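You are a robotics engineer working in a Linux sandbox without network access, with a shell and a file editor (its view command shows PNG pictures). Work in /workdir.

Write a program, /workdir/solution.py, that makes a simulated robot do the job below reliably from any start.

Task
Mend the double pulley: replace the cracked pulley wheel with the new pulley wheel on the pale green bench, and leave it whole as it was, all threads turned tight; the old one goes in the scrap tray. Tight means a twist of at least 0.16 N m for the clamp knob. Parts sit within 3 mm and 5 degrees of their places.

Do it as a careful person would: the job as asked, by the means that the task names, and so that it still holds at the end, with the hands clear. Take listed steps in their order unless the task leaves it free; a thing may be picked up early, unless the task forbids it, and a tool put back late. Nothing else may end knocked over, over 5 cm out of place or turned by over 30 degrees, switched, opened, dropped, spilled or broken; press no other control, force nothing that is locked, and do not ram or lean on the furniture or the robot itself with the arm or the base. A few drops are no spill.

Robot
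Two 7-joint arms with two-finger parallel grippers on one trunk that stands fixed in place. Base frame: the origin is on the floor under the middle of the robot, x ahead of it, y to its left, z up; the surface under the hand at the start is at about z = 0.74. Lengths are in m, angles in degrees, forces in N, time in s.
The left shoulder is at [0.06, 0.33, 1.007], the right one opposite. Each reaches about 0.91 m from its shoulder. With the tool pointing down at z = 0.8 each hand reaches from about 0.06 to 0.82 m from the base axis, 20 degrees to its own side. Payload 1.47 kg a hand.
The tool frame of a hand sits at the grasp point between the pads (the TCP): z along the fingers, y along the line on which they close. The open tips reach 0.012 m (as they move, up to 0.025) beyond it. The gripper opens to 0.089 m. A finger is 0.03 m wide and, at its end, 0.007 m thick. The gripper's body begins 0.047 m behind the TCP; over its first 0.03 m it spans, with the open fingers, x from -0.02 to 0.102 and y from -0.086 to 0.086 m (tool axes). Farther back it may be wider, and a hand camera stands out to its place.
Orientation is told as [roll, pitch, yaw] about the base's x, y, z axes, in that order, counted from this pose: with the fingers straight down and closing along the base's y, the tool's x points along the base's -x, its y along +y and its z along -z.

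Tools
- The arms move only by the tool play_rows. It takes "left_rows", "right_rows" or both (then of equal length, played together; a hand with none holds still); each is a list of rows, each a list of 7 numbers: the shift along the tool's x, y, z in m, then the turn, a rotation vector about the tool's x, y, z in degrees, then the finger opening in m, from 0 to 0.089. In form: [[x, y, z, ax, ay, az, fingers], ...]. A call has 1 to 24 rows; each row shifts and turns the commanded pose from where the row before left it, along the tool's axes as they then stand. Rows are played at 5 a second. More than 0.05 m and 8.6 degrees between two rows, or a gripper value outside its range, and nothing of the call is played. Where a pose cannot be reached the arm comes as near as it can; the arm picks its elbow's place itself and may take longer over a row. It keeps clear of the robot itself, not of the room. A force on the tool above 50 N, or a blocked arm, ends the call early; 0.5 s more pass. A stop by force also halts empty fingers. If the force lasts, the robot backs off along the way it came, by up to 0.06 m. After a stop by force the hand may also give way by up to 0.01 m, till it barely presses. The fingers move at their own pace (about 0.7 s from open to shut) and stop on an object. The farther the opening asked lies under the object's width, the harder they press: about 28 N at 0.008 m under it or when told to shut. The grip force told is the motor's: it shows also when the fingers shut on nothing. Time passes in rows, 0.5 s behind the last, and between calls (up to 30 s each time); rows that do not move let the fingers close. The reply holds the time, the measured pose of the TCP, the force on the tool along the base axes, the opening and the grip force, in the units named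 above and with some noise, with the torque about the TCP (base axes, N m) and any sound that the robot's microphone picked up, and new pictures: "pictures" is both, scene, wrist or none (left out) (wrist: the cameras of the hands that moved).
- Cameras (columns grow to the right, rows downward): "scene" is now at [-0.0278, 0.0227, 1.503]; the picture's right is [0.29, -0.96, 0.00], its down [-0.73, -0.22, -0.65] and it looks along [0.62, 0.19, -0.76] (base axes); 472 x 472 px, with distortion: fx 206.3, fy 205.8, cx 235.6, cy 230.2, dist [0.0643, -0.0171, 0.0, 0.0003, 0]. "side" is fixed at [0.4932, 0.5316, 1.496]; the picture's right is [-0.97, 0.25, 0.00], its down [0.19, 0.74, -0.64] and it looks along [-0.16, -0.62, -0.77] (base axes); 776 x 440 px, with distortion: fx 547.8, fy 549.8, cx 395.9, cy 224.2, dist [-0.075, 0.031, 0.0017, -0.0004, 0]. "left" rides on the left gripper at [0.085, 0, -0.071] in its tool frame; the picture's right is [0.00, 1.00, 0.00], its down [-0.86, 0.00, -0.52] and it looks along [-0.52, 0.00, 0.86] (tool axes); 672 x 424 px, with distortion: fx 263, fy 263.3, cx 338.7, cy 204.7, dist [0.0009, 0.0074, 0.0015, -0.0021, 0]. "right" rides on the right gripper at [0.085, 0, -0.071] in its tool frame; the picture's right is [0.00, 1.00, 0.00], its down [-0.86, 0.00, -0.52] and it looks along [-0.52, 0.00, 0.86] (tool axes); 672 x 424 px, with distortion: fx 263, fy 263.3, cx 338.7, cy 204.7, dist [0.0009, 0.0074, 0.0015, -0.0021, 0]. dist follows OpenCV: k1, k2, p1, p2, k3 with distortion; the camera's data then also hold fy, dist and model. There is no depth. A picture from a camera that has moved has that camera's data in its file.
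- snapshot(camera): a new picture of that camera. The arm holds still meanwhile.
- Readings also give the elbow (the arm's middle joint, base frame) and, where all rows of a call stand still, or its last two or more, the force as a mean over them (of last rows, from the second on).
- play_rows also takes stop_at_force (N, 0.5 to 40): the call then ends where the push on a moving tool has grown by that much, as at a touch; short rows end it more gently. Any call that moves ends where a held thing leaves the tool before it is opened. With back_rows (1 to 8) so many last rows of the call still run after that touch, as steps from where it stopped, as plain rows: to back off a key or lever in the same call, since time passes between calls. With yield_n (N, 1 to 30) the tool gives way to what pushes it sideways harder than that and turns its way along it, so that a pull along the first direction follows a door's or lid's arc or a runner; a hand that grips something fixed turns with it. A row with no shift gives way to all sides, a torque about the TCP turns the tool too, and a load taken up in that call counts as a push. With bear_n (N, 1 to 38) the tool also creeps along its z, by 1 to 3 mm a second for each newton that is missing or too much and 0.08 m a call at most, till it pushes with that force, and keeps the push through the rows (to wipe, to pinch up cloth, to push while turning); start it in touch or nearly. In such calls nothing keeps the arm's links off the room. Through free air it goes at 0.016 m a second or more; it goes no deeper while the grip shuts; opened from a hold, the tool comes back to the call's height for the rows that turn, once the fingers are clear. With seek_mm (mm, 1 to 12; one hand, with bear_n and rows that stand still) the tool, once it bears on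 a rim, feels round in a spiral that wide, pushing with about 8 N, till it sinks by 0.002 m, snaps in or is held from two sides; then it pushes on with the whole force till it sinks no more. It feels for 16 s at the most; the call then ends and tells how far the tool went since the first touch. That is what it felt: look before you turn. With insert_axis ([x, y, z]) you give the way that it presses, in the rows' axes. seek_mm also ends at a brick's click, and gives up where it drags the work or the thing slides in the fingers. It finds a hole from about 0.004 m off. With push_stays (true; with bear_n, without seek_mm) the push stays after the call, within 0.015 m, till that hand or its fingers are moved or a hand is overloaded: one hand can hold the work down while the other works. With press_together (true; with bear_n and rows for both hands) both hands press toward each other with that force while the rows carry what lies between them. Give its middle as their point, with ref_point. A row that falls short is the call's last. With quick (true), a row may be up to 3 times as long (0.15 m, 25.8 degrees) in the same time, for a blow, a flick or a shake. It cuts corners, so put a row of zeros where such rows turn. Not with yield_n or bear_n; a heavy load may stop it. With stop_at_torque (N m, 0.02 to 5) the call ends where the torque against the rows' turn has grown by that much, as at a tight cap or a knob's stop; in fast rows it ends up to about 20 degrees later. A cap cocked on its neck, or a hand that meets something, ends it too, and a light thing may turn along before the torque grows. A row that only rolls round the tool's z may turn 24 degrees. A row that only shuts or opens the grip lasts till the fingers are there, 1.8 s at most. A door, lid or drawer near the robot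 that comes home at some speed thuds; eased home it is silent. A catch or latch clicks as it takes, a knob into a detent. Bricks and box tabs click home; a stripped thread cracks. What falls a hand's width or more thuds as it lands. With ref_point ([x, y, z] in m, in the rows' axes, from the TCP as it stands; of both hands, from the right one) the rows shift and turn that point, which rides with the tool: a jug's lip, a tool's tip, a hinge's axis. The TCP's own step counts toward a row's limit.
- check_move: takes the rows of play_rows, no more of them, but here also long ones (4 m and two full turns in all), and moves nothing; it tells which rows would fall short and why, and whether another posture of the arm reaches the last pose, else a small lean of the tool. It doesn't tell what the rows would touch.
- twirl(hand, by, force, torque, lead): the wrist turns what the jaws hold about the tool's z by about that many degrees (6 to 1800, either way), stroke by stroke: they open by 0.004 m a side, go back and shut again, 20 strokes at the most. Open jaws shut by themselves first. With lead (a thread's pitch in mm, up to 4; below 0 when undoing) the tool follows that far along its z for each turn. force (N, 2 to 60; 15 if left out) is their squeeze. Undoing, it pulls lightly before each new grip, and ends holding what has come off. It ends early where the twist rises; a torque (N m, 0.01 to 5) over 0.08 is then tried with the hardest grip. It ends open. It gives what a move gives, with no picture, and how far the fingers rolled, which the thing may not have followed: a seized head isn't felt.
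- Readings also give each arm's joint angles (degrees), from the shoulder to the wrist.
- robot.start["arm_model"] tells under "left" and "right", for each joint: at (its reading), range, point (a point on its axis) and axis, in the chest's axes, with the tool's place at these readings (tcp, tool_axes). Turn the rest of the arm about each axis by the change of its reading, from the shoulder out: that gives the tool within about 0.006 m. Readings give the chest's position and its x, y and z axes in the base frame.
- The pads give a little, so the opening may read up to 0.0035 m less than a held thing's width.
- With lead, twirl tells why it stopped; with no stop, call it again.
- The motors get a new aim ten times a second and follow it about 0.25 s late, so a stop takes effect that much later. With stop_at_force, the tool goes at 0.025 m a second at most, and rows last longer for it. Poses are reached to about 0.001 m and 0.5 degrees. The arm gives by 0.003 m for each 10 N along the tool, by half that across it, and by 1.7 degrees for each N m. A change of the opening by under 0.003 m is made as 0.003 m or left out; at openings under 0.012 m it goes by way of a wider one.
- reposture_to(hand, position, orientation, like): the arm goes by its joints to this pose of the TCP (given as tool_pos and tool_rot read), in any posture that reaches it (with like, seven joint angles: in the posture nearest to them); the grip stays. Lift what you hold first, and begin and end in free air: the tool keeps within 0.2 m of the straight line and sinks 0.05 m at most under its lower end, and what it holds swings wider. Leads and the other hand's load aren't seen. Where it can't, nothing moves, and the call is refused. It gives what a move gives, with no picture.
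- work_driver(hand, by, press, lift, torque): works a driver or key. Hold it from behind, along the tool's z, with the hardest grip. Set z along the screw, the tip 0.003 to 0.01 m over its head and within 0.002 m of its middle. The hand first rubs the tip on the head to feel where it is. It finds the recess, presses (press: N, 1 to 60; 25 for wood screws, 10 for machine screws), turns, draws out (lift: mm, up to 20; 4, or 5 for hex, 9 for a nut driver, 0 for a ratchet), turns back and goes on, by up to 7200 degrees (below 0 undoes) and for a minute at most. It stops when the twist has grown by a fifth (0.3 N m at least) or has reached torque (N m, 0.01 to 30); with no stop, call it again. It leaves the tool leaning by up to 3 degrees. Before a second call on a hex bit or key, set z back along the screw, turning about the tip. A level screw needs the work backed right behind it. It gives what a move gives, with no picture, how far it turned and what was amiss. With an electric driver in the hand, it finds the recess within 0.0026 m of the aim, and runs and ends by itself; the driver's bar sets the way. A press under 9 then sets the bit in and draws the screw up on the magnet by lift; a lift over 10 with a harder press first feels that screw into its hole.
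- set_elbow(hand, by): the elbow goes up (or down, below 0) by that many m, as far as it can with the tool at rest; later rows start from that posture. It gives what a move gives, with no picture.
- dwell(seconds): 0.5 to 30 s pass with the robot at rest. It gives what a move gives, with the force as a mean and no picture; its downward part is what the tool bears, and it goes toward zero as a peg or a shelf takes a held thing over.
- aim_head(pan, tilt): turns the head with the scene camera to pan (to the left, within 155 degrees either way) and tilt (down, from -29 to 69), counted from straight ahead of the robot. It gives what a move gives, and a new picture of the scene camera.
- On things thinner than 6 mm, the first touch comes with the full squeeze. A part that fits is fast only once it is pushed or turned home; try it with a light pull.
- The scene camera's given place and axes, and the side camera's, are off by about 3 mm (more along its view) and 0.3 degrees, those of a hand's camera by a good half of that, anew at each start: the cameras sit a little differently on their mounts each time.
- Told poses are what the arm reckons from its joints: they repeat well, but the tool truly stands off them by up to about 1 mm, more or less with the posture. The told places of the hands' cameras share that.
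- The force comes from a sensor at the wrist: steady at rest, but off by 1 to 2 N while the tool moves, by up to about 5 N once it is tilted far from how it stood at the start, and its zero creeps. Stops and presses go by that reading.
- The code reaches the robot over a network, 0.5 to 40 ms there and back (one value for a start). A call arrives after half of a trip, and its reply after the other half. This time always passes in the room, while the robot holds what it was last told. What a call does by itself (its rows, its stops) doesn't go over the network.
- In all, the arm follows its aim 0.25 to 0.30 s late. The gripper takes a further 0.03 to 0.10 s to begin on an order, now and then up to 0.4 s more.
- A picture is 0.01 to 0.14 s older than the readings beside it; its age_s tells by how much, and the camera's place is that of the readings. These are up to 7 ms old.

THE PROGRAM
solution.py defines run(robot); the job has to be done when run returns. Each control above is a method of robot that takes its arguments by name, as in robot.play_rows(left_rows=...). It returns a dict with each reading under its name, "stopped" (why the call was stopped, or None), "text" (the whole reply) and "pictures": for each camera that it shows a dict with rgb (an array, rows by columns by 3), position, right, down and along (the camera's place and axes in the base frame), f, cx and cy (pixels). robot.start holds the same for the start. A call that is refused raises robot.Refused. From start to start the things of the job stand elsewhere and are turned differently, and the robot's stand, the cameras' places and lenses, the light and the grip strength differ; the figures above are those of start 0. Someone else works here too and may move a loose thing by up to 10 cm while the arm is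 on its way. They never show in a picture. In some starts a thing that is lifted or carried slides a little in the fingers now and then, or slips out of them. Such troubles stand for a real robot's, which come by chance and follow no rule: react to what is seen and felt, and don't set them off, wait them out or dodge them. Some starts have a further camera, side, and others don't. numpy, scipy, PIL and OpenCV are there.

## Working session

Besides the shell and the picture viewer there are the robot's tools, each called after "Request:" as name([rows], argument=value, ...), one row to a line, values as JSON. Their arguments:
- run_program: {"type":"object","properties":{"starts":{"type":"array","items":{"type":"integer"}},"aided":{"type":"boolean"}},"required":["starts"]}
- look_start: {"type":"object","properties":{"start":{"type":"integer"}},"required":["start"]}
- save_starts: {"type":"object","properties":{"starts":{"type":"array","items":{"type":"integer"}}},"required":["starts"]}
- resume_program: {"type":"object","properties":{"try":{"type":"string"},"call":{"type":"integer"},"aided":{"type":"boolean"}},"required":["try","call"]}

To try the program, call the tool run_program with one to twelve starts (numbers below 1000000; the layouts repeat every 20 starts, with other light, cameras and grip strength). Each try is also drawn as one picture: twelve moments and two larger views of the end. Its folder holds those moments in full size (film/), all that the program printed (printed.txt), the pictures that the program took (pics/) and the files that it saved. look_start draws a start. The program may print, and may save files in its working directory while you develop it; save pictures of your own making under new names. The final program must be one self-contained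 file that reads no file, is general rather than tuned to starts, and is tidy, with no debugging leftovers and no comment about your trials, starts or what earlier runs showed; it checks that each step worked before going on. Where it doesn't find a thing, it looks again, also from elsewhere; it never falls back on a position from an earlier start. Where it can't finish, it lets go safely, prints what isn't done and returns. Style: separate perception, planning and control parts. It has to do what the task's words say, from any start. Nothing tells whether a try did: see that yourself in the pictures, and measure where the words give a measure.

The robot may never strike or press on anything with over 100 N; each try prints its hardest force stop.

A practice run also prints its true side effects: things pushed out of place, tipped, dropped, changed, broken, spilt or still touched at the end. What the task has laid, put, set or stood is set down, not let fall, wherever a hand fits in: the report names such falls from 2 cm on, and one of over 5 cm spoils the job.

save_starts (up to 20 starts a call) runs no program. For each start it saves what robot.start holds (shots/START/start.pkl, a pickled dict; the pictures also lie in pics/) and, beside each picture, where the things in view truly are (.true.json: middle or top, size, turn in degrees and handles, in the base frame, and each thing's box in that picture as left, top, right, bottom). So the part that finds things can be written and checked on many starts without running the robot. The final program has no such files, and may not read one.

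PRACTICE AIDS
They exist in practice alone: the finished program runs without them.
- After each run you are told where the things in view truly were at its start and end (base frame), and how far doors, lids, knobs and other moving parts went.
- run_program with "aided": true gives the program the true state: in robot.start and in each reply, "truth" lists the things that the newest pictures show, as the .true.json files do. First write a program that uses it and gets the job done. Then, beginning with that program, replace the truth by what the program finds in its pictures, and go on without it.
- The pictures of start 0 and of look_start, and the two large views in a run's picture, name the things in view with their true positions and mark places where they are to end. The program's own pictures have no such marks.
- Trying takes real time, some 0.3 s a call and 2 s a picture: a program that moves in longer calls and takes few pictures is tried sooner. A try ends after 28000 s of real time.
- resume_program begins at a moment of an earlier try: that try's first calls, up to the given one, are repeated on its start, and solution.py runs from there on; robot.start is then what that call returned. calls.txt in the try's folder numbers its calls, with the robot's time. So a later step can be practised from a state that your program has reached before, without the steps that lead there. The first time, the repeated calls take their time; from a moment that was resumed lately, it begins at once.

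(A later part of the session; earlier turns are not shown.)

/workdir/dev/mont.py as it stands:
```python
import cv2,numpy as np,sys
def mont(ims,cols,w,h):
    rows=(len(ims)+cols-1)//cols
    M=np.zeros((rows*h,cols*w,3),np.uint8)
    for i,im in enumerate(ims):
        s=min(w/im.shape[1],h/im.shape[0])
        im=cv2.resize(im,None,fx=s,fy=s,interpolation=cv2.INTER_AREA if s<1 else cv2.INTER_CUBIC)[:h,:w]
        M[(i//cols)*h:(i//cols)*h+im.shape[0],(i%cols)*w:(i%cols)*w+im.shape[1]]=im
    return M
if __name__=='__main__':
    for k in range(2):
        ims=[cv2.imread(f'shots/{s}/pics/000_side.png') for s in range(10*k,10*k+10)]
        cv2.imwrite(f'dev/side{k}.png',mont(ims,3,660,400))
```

View /workdir/dev/side0.png

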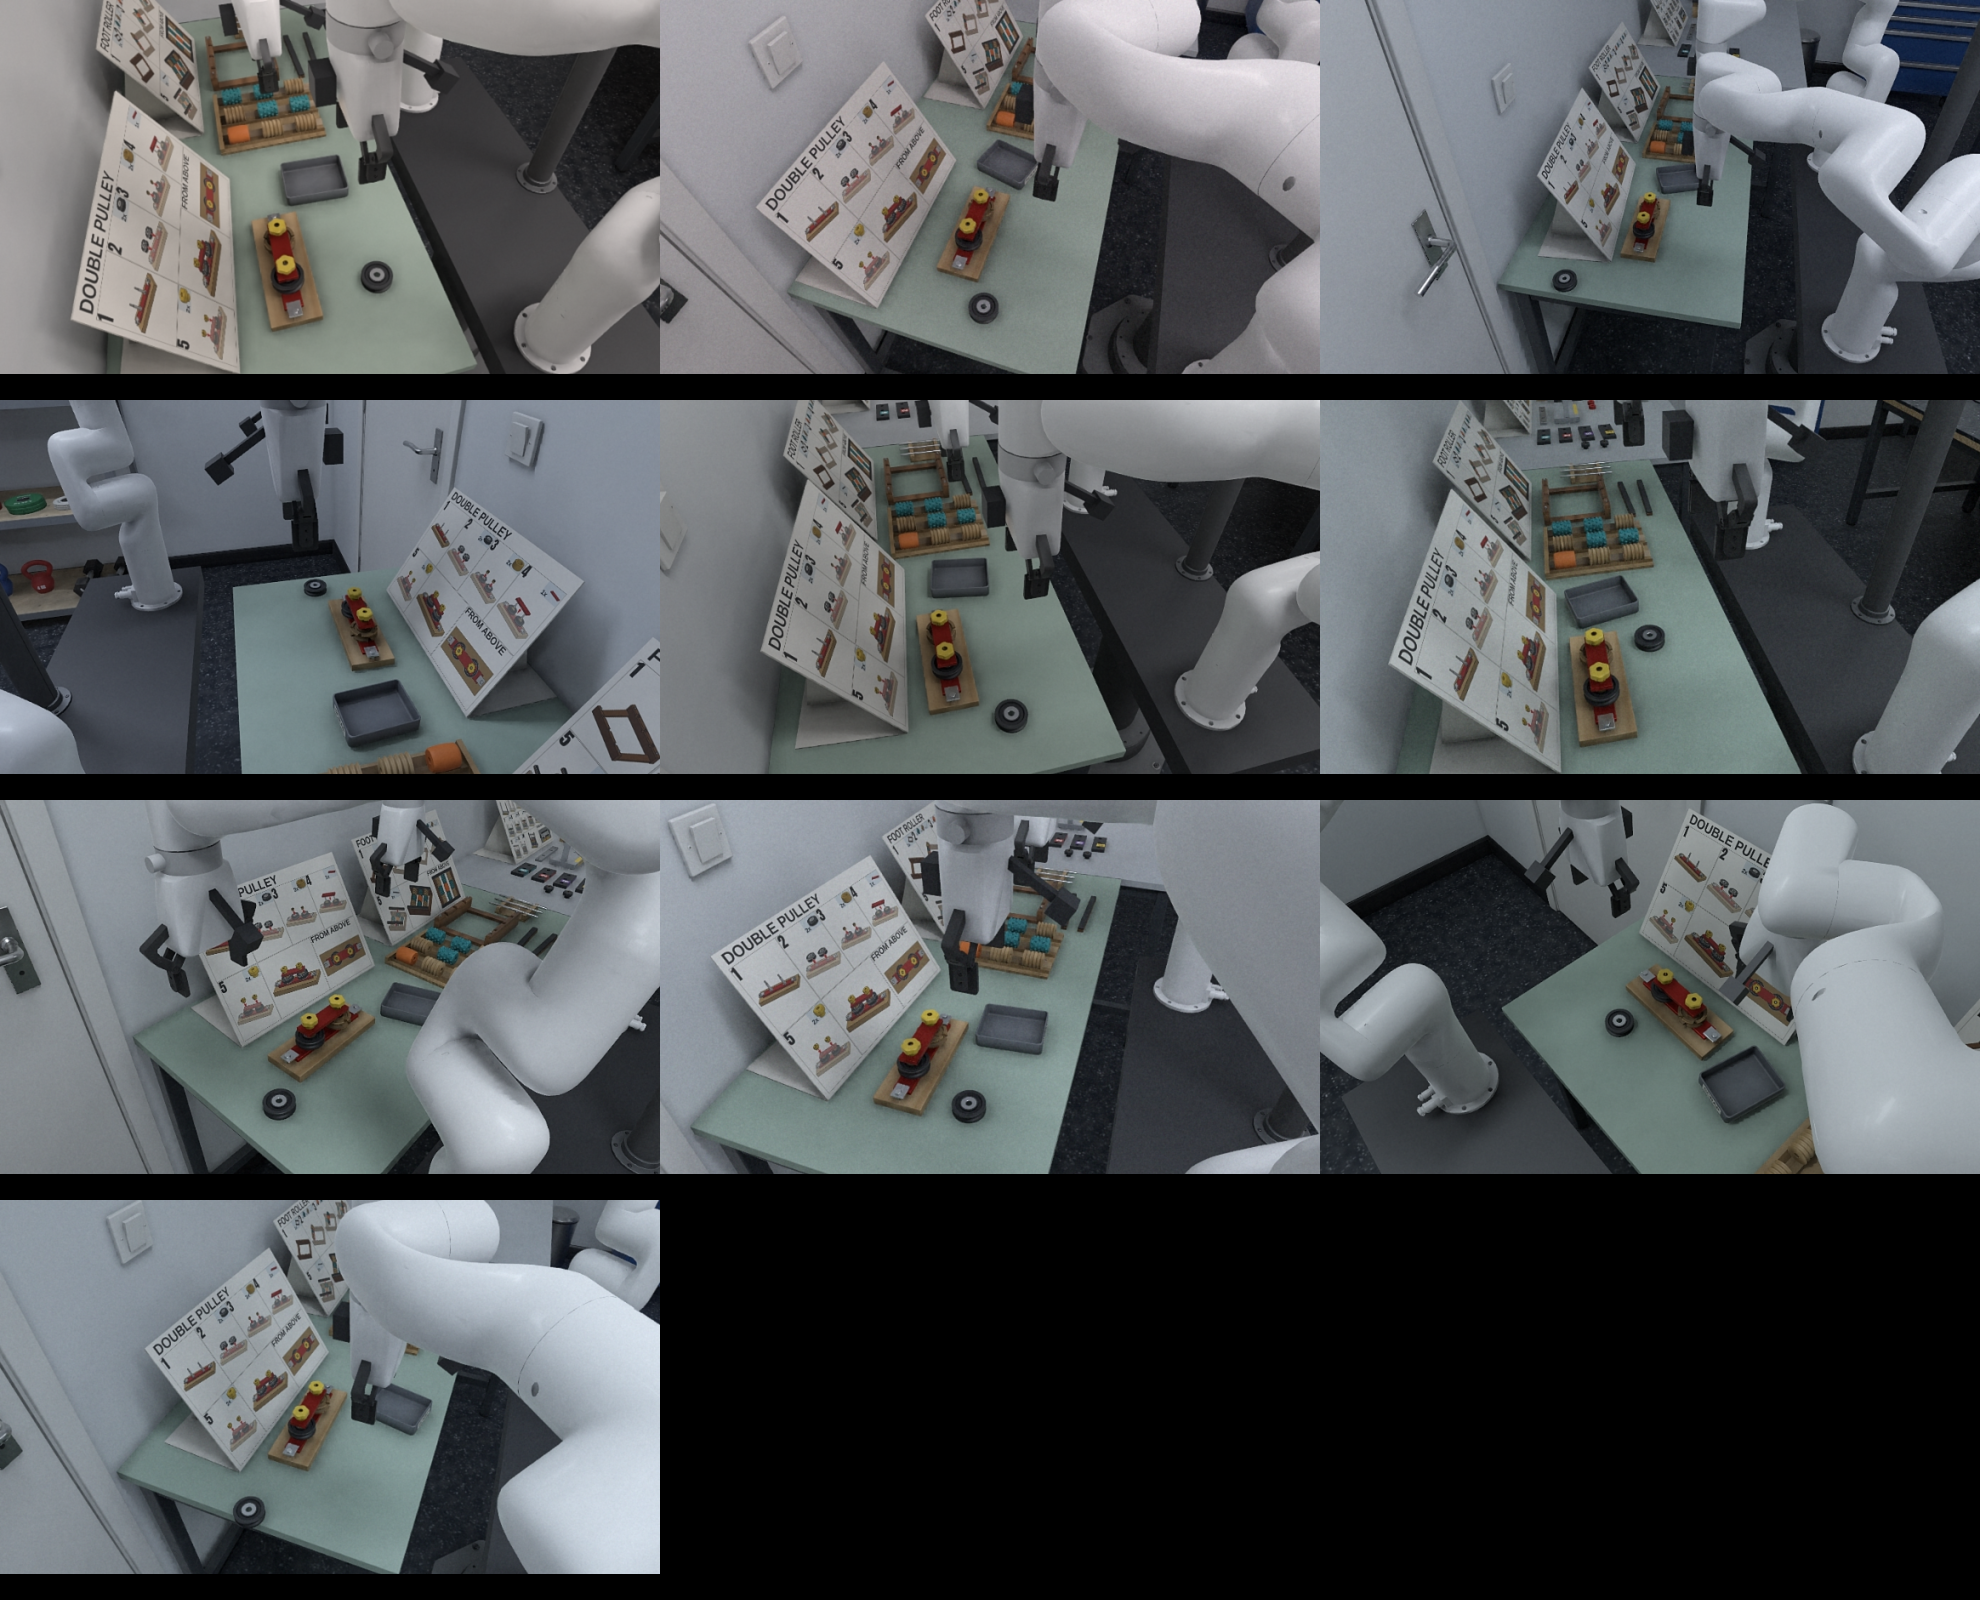

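View /workdir/dev/side1.png

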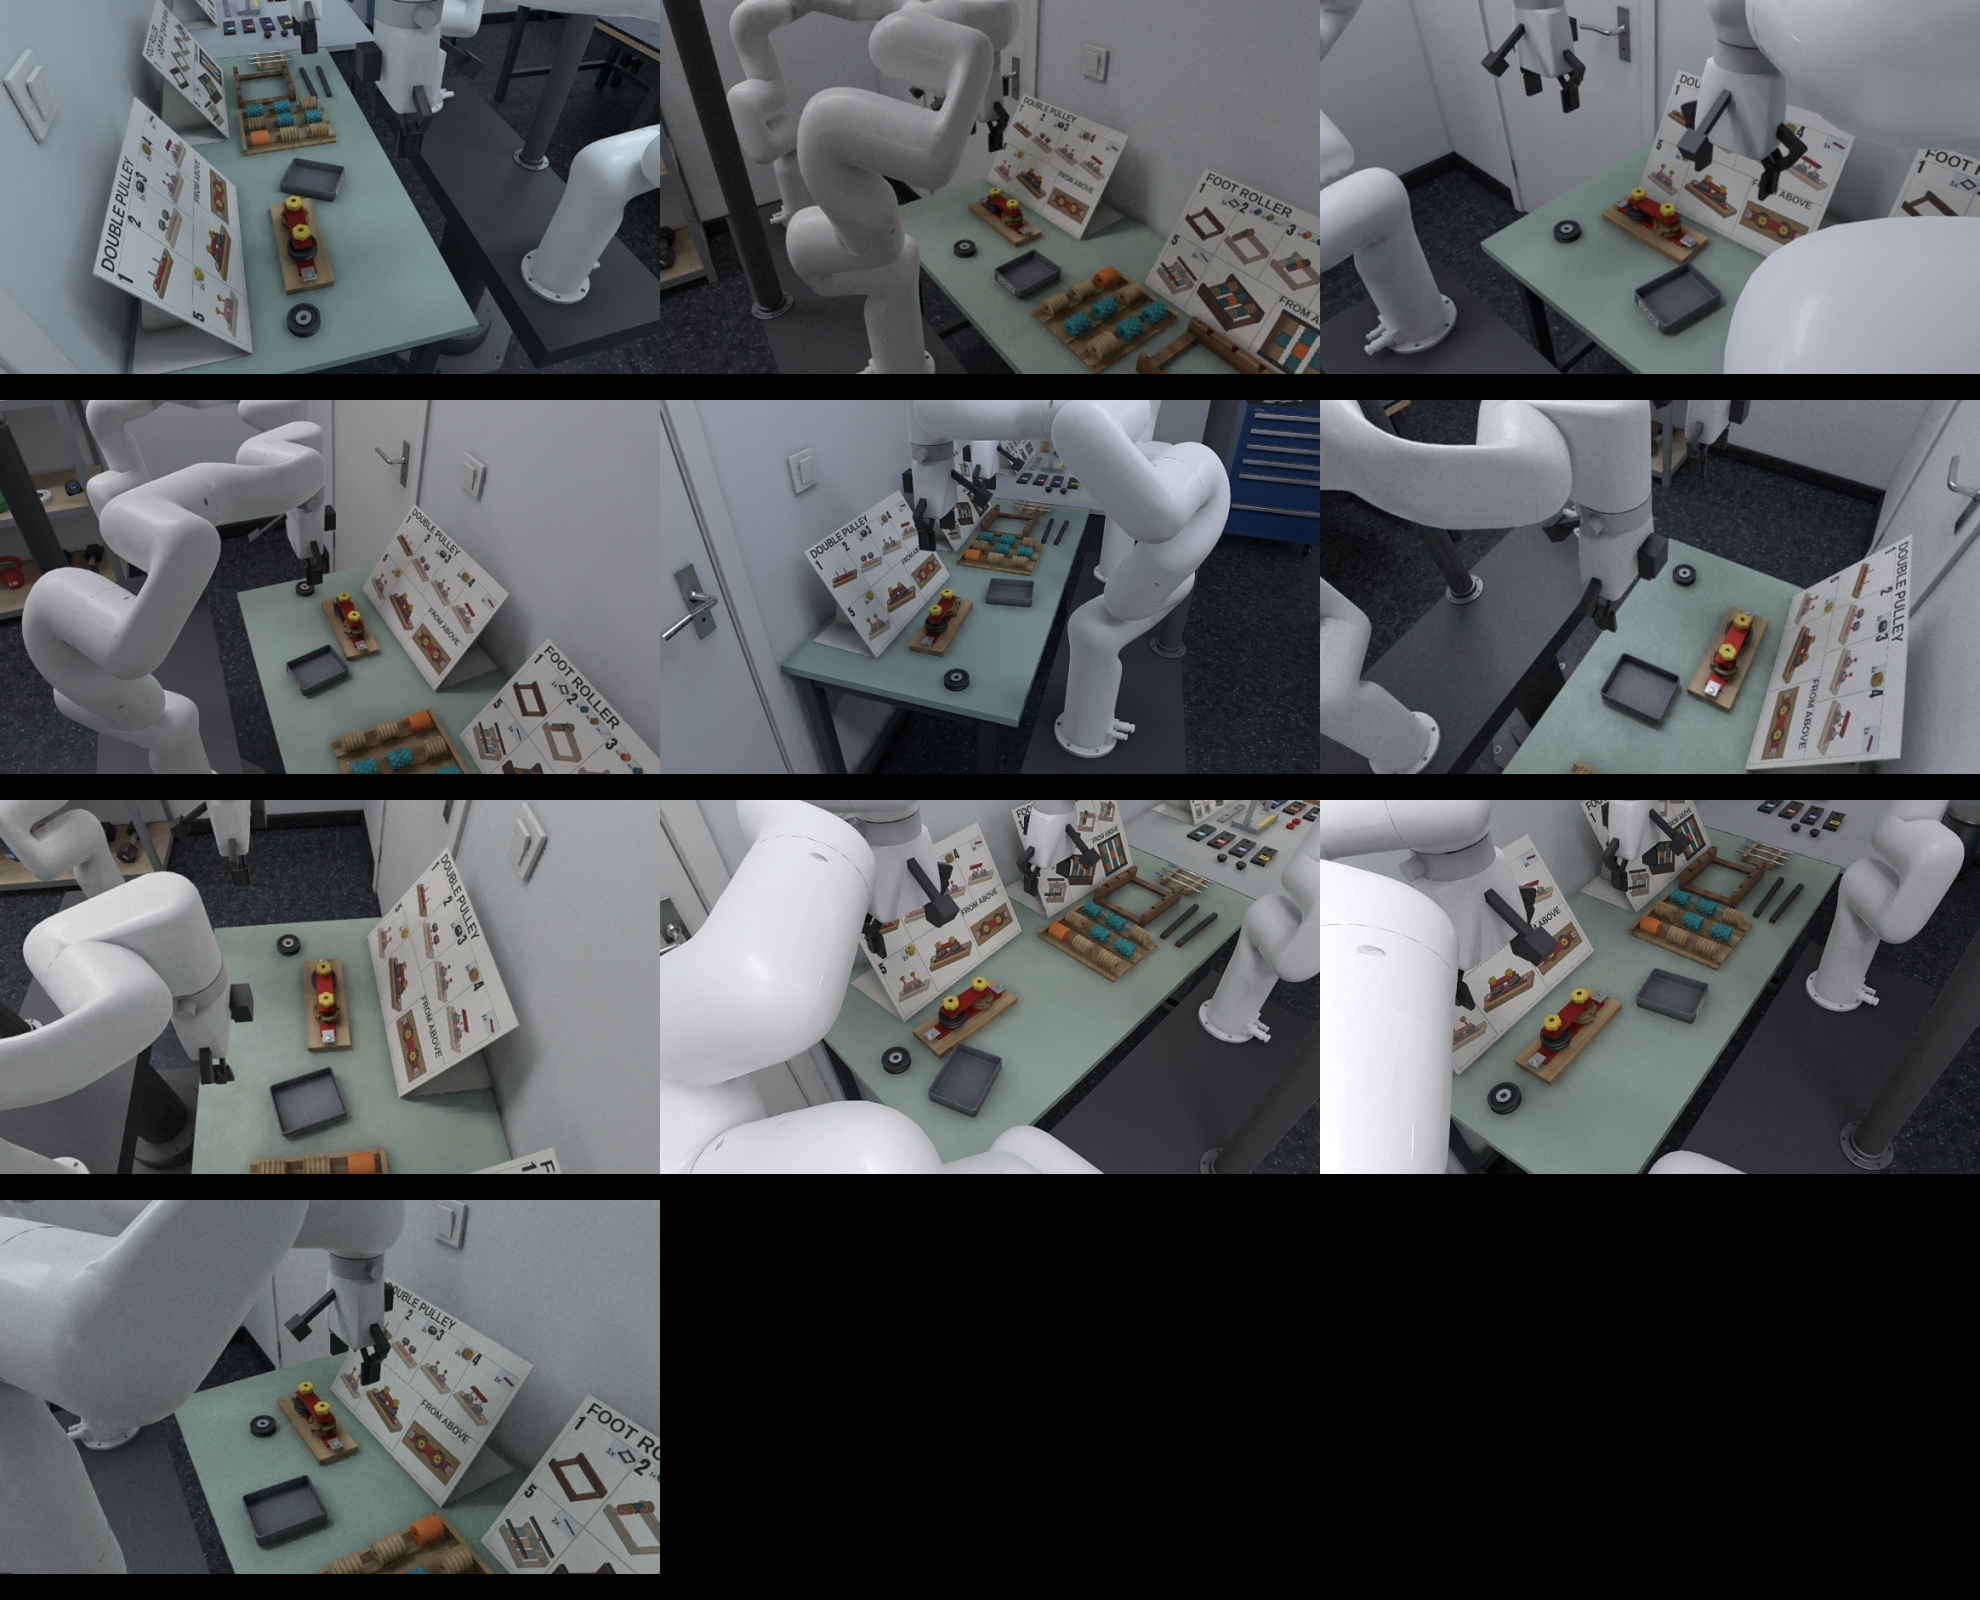

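```bash
cd /workdir; cat > dev/lib0.py <<'E'
import numpy as np, cv2, pickle
from scipy.spatial.transform import Rotation as Rot
DOWN=np.diag([-1.,1.,-1.])
def ori(yaw=0,pitch=0,roll=0):
    return Rot.from_euler('xyz',[roll,pitch,yaw],degrees=True).as_matrix()@DOWN
class Arm:
    def __init__(s,robot,side):
        s.robot=robot; s.side=side; s.last=robot.start; s.sync(); s.opening=min(0.089,round(s.width,3))
        if s.last[side+'_grasp_force']>3: s.opening=max(0,s.width-0.008)
    @property
    def pos(s): return np.array(s.last[s.side+'_tool_pos'])
    @property
    def rot(s):
        r=s.last[s.side+'_tool_rot']; return ori(r[2],r[1],r[0])
    @property
    def width(s): return s.last[s.side+'_grip_width']
    def sync(s): s.p=s.pos; s.R=s.rot
    def log(s,tag):
        r=s.last;h=s.side
        extra=[l for l in r['text'].split('\n') if not l.startswith(('left_','right_','chest','head','t:'))]
        print(tag,'t',r['t'],r[h+'_tool_pos'],r[h+'_tool_rot'],'F',r[h+'_force'],'T',r[h+'_ft_torque'],'w',r[h+'_grip_width'],r[h+'_grasp_force'],'J',r[h+'_joint angles'],'stop',r['stopped'],extra)
    def rows(s,p,R,opening,step=0.04,ang=8):
        p=np.array(p,float); d=p-s.p; rv=Rot.from_matrix(s.R.T@R).as_rotvec()
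        n=int(max(1,np.ceil(np.linalg.norm(d)/step),np.ceil(np.degrees(np.linalg.norm(rv))/ang)))
        out=[];Rc=s.R
        for i in range(n):
            out.append([*(Rc.T@d/n),*np.degrees(rv/n),opening]); Rc=Rc@Rot.from_rotvec(rv/n).as_matrix()
        s.p=p;s.R=R;s.opening=opening
        return [[float(x) for x in r] for r in out]
    def play(s,rows,tag='',**kw):
        for i in range(0,len(rows),24):
            s.last=s.robot.play_rows(**{s.side+'_rows':rows[i:i+24]},**kw); s.log(tag)
        if s.last['stopped'] or 'bear_n' in kw or 'yield_n' in kw: s.sync()
        return s.last
    def go(s,p,R=None,opening=None,step=0.04,tag='go',**kw):
        return s.play(s.rows(p,s.R if R is None else R,s.opening if opening is None else opening,step),tag,**kw)
    def grip(s,o,n=1,**kw):
        s.opening=o
        return s.play([[0,0,0,0,0,0,o]]*n,'grip',**kw)
    def snap(s,cam=None):
        r=s.robot.snapshot(camera=cam or s.side); s.truth=r.get('truth'); return r['pictures'][cam or s.side]
    def twirl(s,**kw):
        s.last=s.robot.twirl(hand=s.side,**kw); s.log('twirl %s'%kw); s.sync(); return s.last
def things(truth,name):
    if isinstance(truth,dict): truth=truth.get('things',truth)
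    return [t for t in truth if t['name']==name and 'centre' in t]
E
cat dev/lib0.py > solution.py; cat >> solution.py <<'E'
def run(robot):
    print(type(robot.start['truth']), robot.start['truth'])
    print([a for a in dir(robot) if not a.startswith('_')])
    L=Arm(robot,'left'); Rr=Arm(robot,'right')
    Rr.go([0.35,-0.35,1.05])
    L.go([0.46,0.08,1.0],ori(0,-20)); L.snap()
    L.go([0.45,0.08,0.90],ori()); L.snap()
    L.go([0.47,0.08,0.85],ori()); L.snap()
    L.go([0.47,0.04,0.85],ori()); L.snap()
    L.go([0.40,0.08,0.83],ori(0,-15)); L.snap()
    L.go([0.33,0.143,0.80],ori()); L.snap()
    L.go([0.312,0.143,0.76],ori()); L.snap()
    L.go([0.312,0.143,0.86],ori())
    L.go([0.37,-0.1,0.86],ori()); L.snap()
    print(L.truth)
E
```

```text
(no output)
```

Request:
run_program(starts=[0], aided=true)

```text
start 0: the program ran to its end; ended at 13 s after 18 calls; force stops 0; side effects: none; picture: runs/002_start0/film.png
truly, at the start (base frame, m): cover plate middle [0.47, 0.08, 0.802], turned -90.0 degrees; pulley wheel middle [0.47, 0.12, 0.779], turned -90.0 degrees; pulley wheel middle [0.312, 0.143, 0.749], turned -2.0 degrees; clamp knob middle [0.47, 0.12, 0.817], turned -90.0 degrees; clamp knob middle [0.47, 0.04, 0.817], turned -90.0 degrees; cracked pulley wheel middle [0.47, 0.04, 0.779], turned -90.0 degrees; scrap tray top [0.371, -0.108, 0.744], turned -93.0 degrees; scrap tray middle [0.371, -0.108, 0.755], turned -93.0 degrees; ribbed roller middle [0.43, -0.275, 0.768], turned -90.0 degrees; smooth roller middle [0.508, -0.275, 0.768], turned -90.0 degrees; ribbed roller middle [0.352, -0.275, 0.768], turned -90.0 degrees; knobbly roller middle [0.43, -0.345, 0.768], turned -90.0 degrees; ribbed roller middle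 [0.508, -0.345, 0.768], turned -90.0 degrees; knobbly roller middle [0.352, -0.345, 0.768], turned -90.0 degrees; leaflet middle [0.657, 0.037, 0.873], turned -94.0 degrees; knobbly roller middle [0.43, -0.415, 0.768], turned -90.0 degrees
truly, at the end (base frame, m): cover plate middle [0.47, 0.08, 0.802], turned -90.0 degrees; pulley wheel middle [0.47, 0.12, 0.779], turned -90.0 degrees; brass spacer middle [0.47, 0.12, 0.793], turned -90.0 degrees; pulley wheel middle [0.312, 0.143, 0.749], turned -2.0 degrees; brass spacer middle [0.47, 0.04, 0.793], turned -90.0 degrees; clamp knob middle [0.47, 0.12, 0.817], turned -90.0 degrees; clamp knob middle [0.47, 0.04, 0.817], turned -90.0 degrees; cracked pulley wheel middle [0.47, 0.04, 0.779], turned -90.0 degrees; scrap tray top [0.371, -0.108, 0.744], turned -93.0 degrees; scrap tray middle [0.371, -0.108, 0.755], turned -93.0 degrees; ribbed roller middle [0.352, -0.275, 0.768], turned -90.0 degrees; ribbed roller middle [0.43, -0.275, 0.768], turned -90.0 degrees; smooth roller middle [0.508, -0.275, 0.768], turned -90.0 degrees; knobbly roller middle [0.352, -0.345, 0.768], turned -90.0 degrees; knobbly roller middle [0.43, -0.345, 0.768], turned -90.0 degrees; ribbed roller middle [0.352, -0.415, 0.768], turned -90.0 degrees
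80.0, -360.0]"]
go t 13.4 [0.3701, -0.1002, 0.8597] [0.0, 0.1, -0.1] F [0.4, -0.5, 0.1] T [0.06, 0.06, 0.0] w 0.0888 0.1 J [78.3, 20.4, -26.1, 111.4, 11.6, 50.7, -133.9] stop None ["left joints allow a turn about the tool's z of: [50.0, -340.0]"]
[{'name': 'cover plate', 'centre': [0.47, 0.08, 0.802], 'size': [0.116, 0.034, 0.008], 'yaw': -90.0, 'tilt': 0, 'foot_top_z': [0.798, 0.806]}, {'name': 'pulley wheel', 'centre': [0.47, 0.12, 0.779], 'size': [0.058, 0.058, 0.018], 'yaw': -90.0, 'tilt': 0, 'foot_top_z': [0.77, 0.788]}, {'name': 'brass spacer', 'centre': [0.47, 0.12, 0.793], 'size': [0.02, 0.02, 0.01], 'yaw': -90.0, 'tilt': 0, 'foot_top_z': [0.788, 0.798]}, {'name': 'pulley wheel', 'centre': [0.312, 0.143, 0.749], 'size': [0.058, 0.058, 0.018], 'yaw': -2.0, 'tilt': 0, 'foot_top_z': [0.74, 0.758]}, {'name': 'brass spacer', 'centre': [0.47, 0.04, 0.793], 'size': [0.02, 0.02, 0.01], 'yaw': -90.0, 'tilt': 0, 'foot_top_z': [0.788, 0.798]}, {'name': 'clamp knob', 'centre': [0.47, 0.12, 0.817], 'size': [0.032, 0.028, 0.021], 'yaw': -90.0, 'tilt': 0, 'foot_top_z': [0.806, 0.827]}, {'name': 'clamp knob', 'centre': [0.47, 0.04, 0.817], 'size': [0.032, 0.028, 0.021], 'yaw': -90.0, 'tilt': 0, 'foot_top_z': [0.806, 0.827]}, {'name': 'cracked pulley wheel', 'centre': [0.47, 0.04, 0.779], 'size': [0.058, 0.058, 0.018], 'yaw': -90.0, 'tilt': 0, 'foot_top_z': [0.77, 0.788]}, {'name': 'scrap tray', 'top': [0.371, -0.108, 0.744], 'size': [0.094, 0.124], 'yaw': -93.0}, {'name': 'scrap tray', 'centre': [0.371, -0.108, 0.755], 'size': [0.1, 0.13, 0.03], 'yaw': -93.0, 'tilt': 0, 'foot_top_z': [0.74, 0.77]}, {'name': 'ribbed roller', 'centre': [0.352, -0.275, 0.768], 'size': [0.04, 0.038, 0.046], 'yaw': -90.0, 'tilt': 90, 'foot_top_z': [0.749, 0.787]}, {'name': 'ribbed roller', 'centre':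 [0.43, -0.275, 0.768], 'size': [0.04, 0.038, 0.046], 'yaw': -90.0, 'tilt': 90, 'foot_top_z': [0.749, 0.787]}, {'name': 'smooth roller', 'centre': [0.508, -0.275, 0.768], 'size': [0.04, 0.038, 0.046], 'yaw': -90.0, 'tilt': 90, 'foot_top_z': [0.749, 0.787]}, {'name': 'knobbly roller', 'centre': [0.352, -0.345, 0.768], 'size': [0.04, 0.038, 0.046], 'yaw': -90.0, 'tilt': 90, 'foot_top_z': [0.749, 0.787]}, {'name': 'knobbly roller', 'centre': [0.43, -0.345, 0.768], 'size': [0.04, 0.038, 0.046], 'yaw': -90.0, 'tilt': 90, 'foot_top_z': [0.749, 0.787]}, {'name': 'ribbed roller', 'centre': [0.352, -0.415, 0.768], 'size': [0.04, 0.038, 0.046], 'yaw': -90.0, 'tilt': 90, 'foot_top_z': [0.749, 0.787]}]
```

```bash
cd /workdir; ls runs/002_start0 runs/002_start0/pics; cut -c1-400 runs/002_start0/printed.txt | head -20; cat runs/002_start0/calls.txt | cut -c1-200; python -c "
import sys;sys.path.insert(0,'dev')
from mont import *
import glob
fs=sorted(glob.glob('runs/002_start0/pics/*left.png'))
print(fs)
ims=[cv2.imread(f)[::-1,::-1] for f in fs[-8:]]
cv2.imwrite('dev/a.png',mont(ims[:4],2,1008,636))
cv2.imwrite('dev/b.png',mont(ims[4:],2,1008,636))
"
```

```text
runs/002_start0:
calls.txt
film
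film.png
pics
printed.txt
solution.py

runs/002_start0/pics:
000_left.json
000_left.png
000_right.json
000_right.png
000_scene.json
000_scene.png
000_side.json
000_side.png
003_left.json
003_left.png
005_left.json
005_left.png
008_left.json
008_left.png
010_left.json
010_left.png
012_left.json
012_left.png
014_left.json
014_left.png
016_left.json
016_left.png
020_left.json
020_left.png
<class 'list'> [{'name': 'cover plate', 'centre': [0.47, 0.08, 0.802], 'size': [0.116, 0.034, 0.008], 'yaw': -90.0, 'tilt': 0, 'foot_top_z': [0.798, 0.806]}, {'name': 'pulley wheel', 'centre': [0.47, 0.12, 0.779], 'size': [0.058, 0.058, 0.018], 'yaw': -90.0, 'tilt': 0, 'foot_top_z': [0.77, 0.788]}, {'name': 'pulley wheel', 'centre': [0.312, 0.143, 0.749], 'size': [0.058, 0.058, 0.018], 'yaw': -2.0
['Refused', 'start']
go t 1.9 [0.3491, -0.3505, 1.0499] [0.3, 0.0, 0.2] F [0.0, -0.2, 0.1] T [0.02, 0.0, -0.01] w 0.0888 0.0 J [59.8, -55.8, -39.5, 133.6, -31.7, 94.2, -147.9] stop None ["right joints allow a turn about the tool's z of: [360.0, -80.0]"]
go t 3.2 [0.4598, 0.08, 0.9992] [0.2, -19.7, -0.3] F [0.5, -0.3, 0.0] T [0.03, 0.07, 0.02] w 0.0888 0.1 J [60.8, -12.7, -22.9, 129.0, -22.6, 49.0, -129.6] stop None ["left joints allow a turn about the tool's z of: [50.0, -310.0]"]
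go t 4.6 [0.4502, 0.0799, 0.9002] [0.0, -0.1, -0.1] F [0.4, -0.4, -0.2] T [0.06, 0.05, 0.0] w 0.0888 0.1 J [60.3, 3.8, -28.0, 124.6, 2.2, 52.0, -149.1] stop None ["left joints allow a turn about the tool's z of: [20.0, -320.0]"]
go t 5.6 [0.47, 0.0796, 0.8501] [0.1, -0.1, -0.1] F [0.0, -0.5, -0.1] T [0.07, 0.0, 0.0] w 0.0888 0.2 J [57.6, 12.3, -26.8, 123.9, 7.7, 45.3, -154.3] stop None ["left joints allow a turn about the tool's z of: [20.0, -360.0]"]
go t 6.6 [0.4697, 0.0396, 0.8502] [0.1, -0.1, -0.2] F [0.1, -0.2, -0.3] T [0.02, 0.01, 0.0] w 0.0888 0.1 J [61.9, 16.4, -27.8, 119.0, 10.2, 46.9, -152.1] stop None ["left joints allow a turn about the tool's z of: [30.0, -360.0]"]
go t 7.9 [0.3993, 0.0798, 0.8302] [-0.3, -14.9, 0.1] F [-0.1, -0.1, -0.2] T [0.02, -0.02, 0.0] w 0.0888 0.0 J [69.7, -1.3, -32.0, 147.5, -24.5, 23.4, -120.6] stop None ["left joints allow a turn about the tool's z of: [50.0, -290.0]"]
go t 9.1 [0.3296, 0.1422, 0.8007] [-0.3, 0.0, -0.2] F [-0.3, -0.4, -0.4] T [0.06, -0.05, 0.0] w 0.0888 0.0 J [68.6, -9.3, -35.7, 157.3, -10.2, 30.5, -138.1] stop None ["left joints allow a turn about the tool's z of: [40.0, -320.0]"]
go t 10.2 [0.3123, 0.1429, 0.7599] [-0.1, 0.1, -0.2] F [-0.1, -0.3, -0.6] T [0.04, -0.02, 0.0] w 0.0888 0.0 J [71.5, -1.4, -35.5, 160.8, -2.1, 20.4, -142.2] stop None ["left joints allow a turn about the tool's z of: [30.0, -310.0]"]
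go t 11.4 [0.312, 0.1429, 0.8601] [-0.2, -0.1, -0.2] F [0.0, -0.3, -0.2] T [0.03, 0.01, -0.01] w 0.0888 0.1 J [67.2, -24.4, -32.0, 156.6, -17.7, 45.6, -130.1] stop None ["left joints allow a turn about the tool's z of: [80.0, -360.0]"]
go t 13.4 [0.3701, -0.1002, 0.8597] [0.0, 0.1, -0.1] F [0.4, -0.5, 0.1] T [0.06, 0.06, 0.0] w 0.0888 0.1 J [78.3, 20.4, -26.1, 111.4, 11.6, 50.7, -133.9] stop None ["left joints allow a turn about the tool's z of: [50.0, -340.0]"]
[{'name': 'cover plate', 'centre': [0.47, 0.08, 0.802], 'size': [0.116, 0.034, 0.008], 'yaw': -90.0, 'tilt': 0, 'foot_top_z': [0.798, 0.806]}, {'name': 'pulley wheel', 'centre': [0.47, 0.12, 0.779], 'size': [0.058, 0.058, 0.018], 'yaw': -90.0, 'tilt': 0, 'foot_top_z': [0.77, 0.788]}, {'name': 'brass spacer', 'centre': [0.47, 0.12, 0.793], 'size': [0.02, 0.02, 0.01], 'yaw': -90.0, 'tilt': 0, 'foot_
1 1.9 s play_rows
2 3.2 s play_rows
3 3.3 s snapshot
4 4.6 s play_rows
5 4.6 s snapshot
6 5.6 s play_rows
7 5.7 s snapshot
8 6.6 s play_rows
9 6.7 s snapshot
10 7.9 s play_rows
11 7.9 s snapshot
12 9.1 s play_rows
13 9.2 s snapshot
14 10.2 s play_rows
15 10.2 s snapshot
16 11.4 s play_rows
17 13.4 s play_rows
18 13.4 s snapshot
['runs/002_start0/pics/000_left.png', 'runs/002_start0/pics/003_left.png', 'runs/002_start0/pics/005_left.png', 'runs/002_start0/pics/008_left.png', 'runs/002_start0/pics/010_left.png', 'runs/002_start0/pics/012_left.png', 'runs/002_start0/pics/014_left.png', 'runs/002_start0/pics/016_left.png', 'runs/002_start0/pics/020_left.png']
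```

View /workdir/dev/a.png

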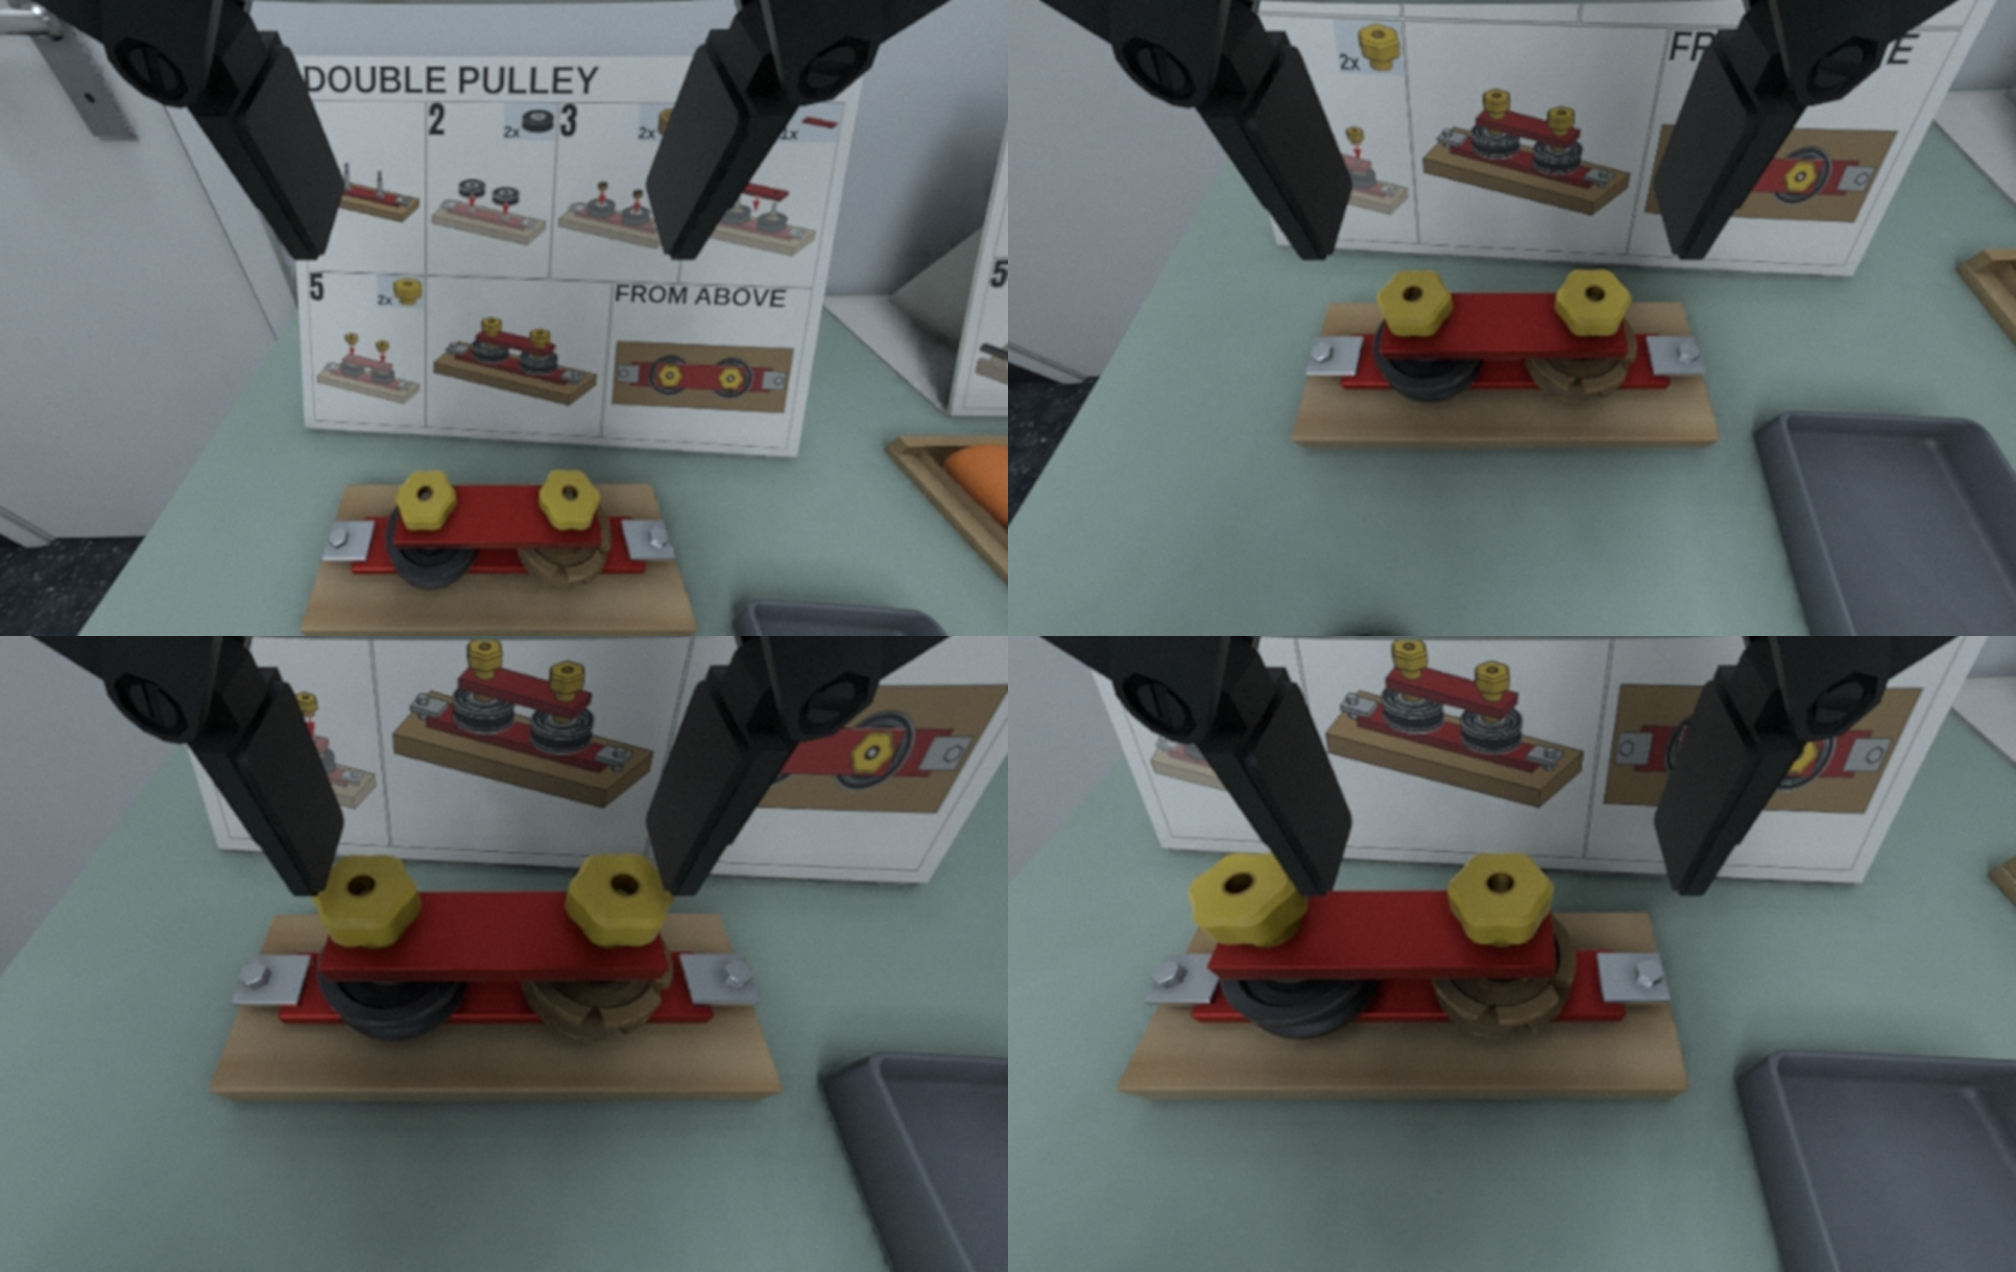

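View /workdir/dev/b.png

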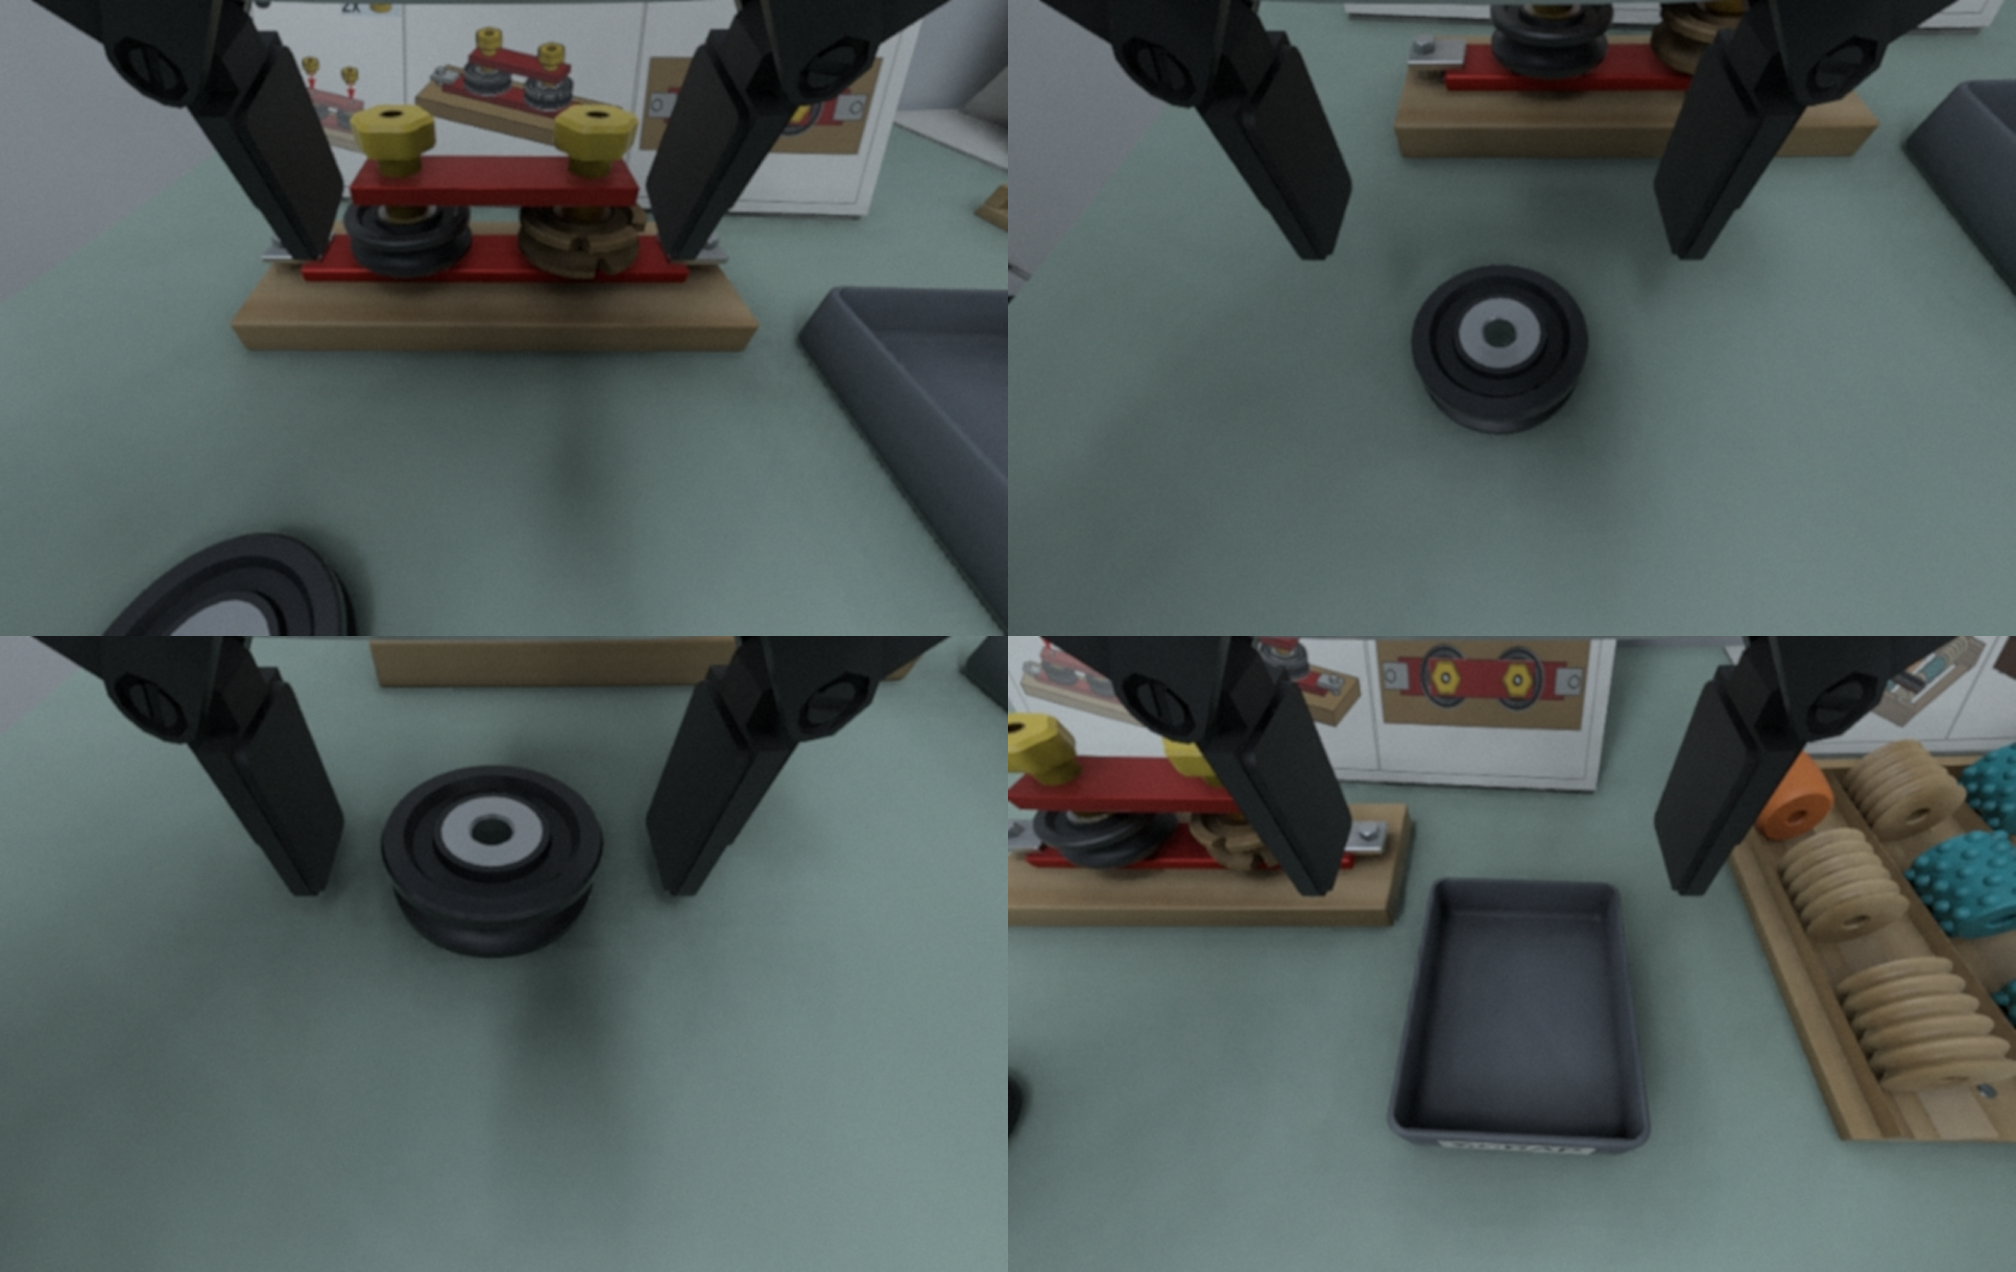

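```bash
cd /workdir; sed -i "s/,'stop',r\['stopped'\],extra)/,'stop',r['stopped'],[e for e in extra if 'joints allow' not in e])/" dev/lib0.py; cat dev/lib0.py > solution.py; cat >> solution.py <<'E'
def run(robot):
    L=Arm(robot,'left'); Rr=Arm(robot,'right')
    Rr.go([0.38,-0.2,0.86],ori(60,-30))
    L.go([0.39,0.24,0.80],ori(90))
    for o in (0.089,0.07,0.058,0.045,0.034,0.028,0.02,0.0):
        L.go([0.39,0.24,0.775],ori(90),opening=o); L.grip(o)
        L.go([0.39,0.24,0.745],step=0.0013,stop_at_force=3,tag='touch %s'%o)
        L.go([0.39,0.24,0.775],ori(90))
    L.go([0.39,0.24,0.88],ori(90),opening=0.05)
    L.go([0.47,0.12,0.88]); L.snap()
    L.go([0.47,0.12,0.838]); L.snap(); Rr.snap()
    L.grip(0.02); L.snap()
    r=L.twirl(by=-1800,force=25,lead=-1.5,torque=0.6)
    print(r['text']); print({k:v for k,v in r.items() if k not in('text','truth')})
    L.snap(); Rr.snap(); print(things(L.truth,'clamp knob'))
E
```

```text
(no output)
```

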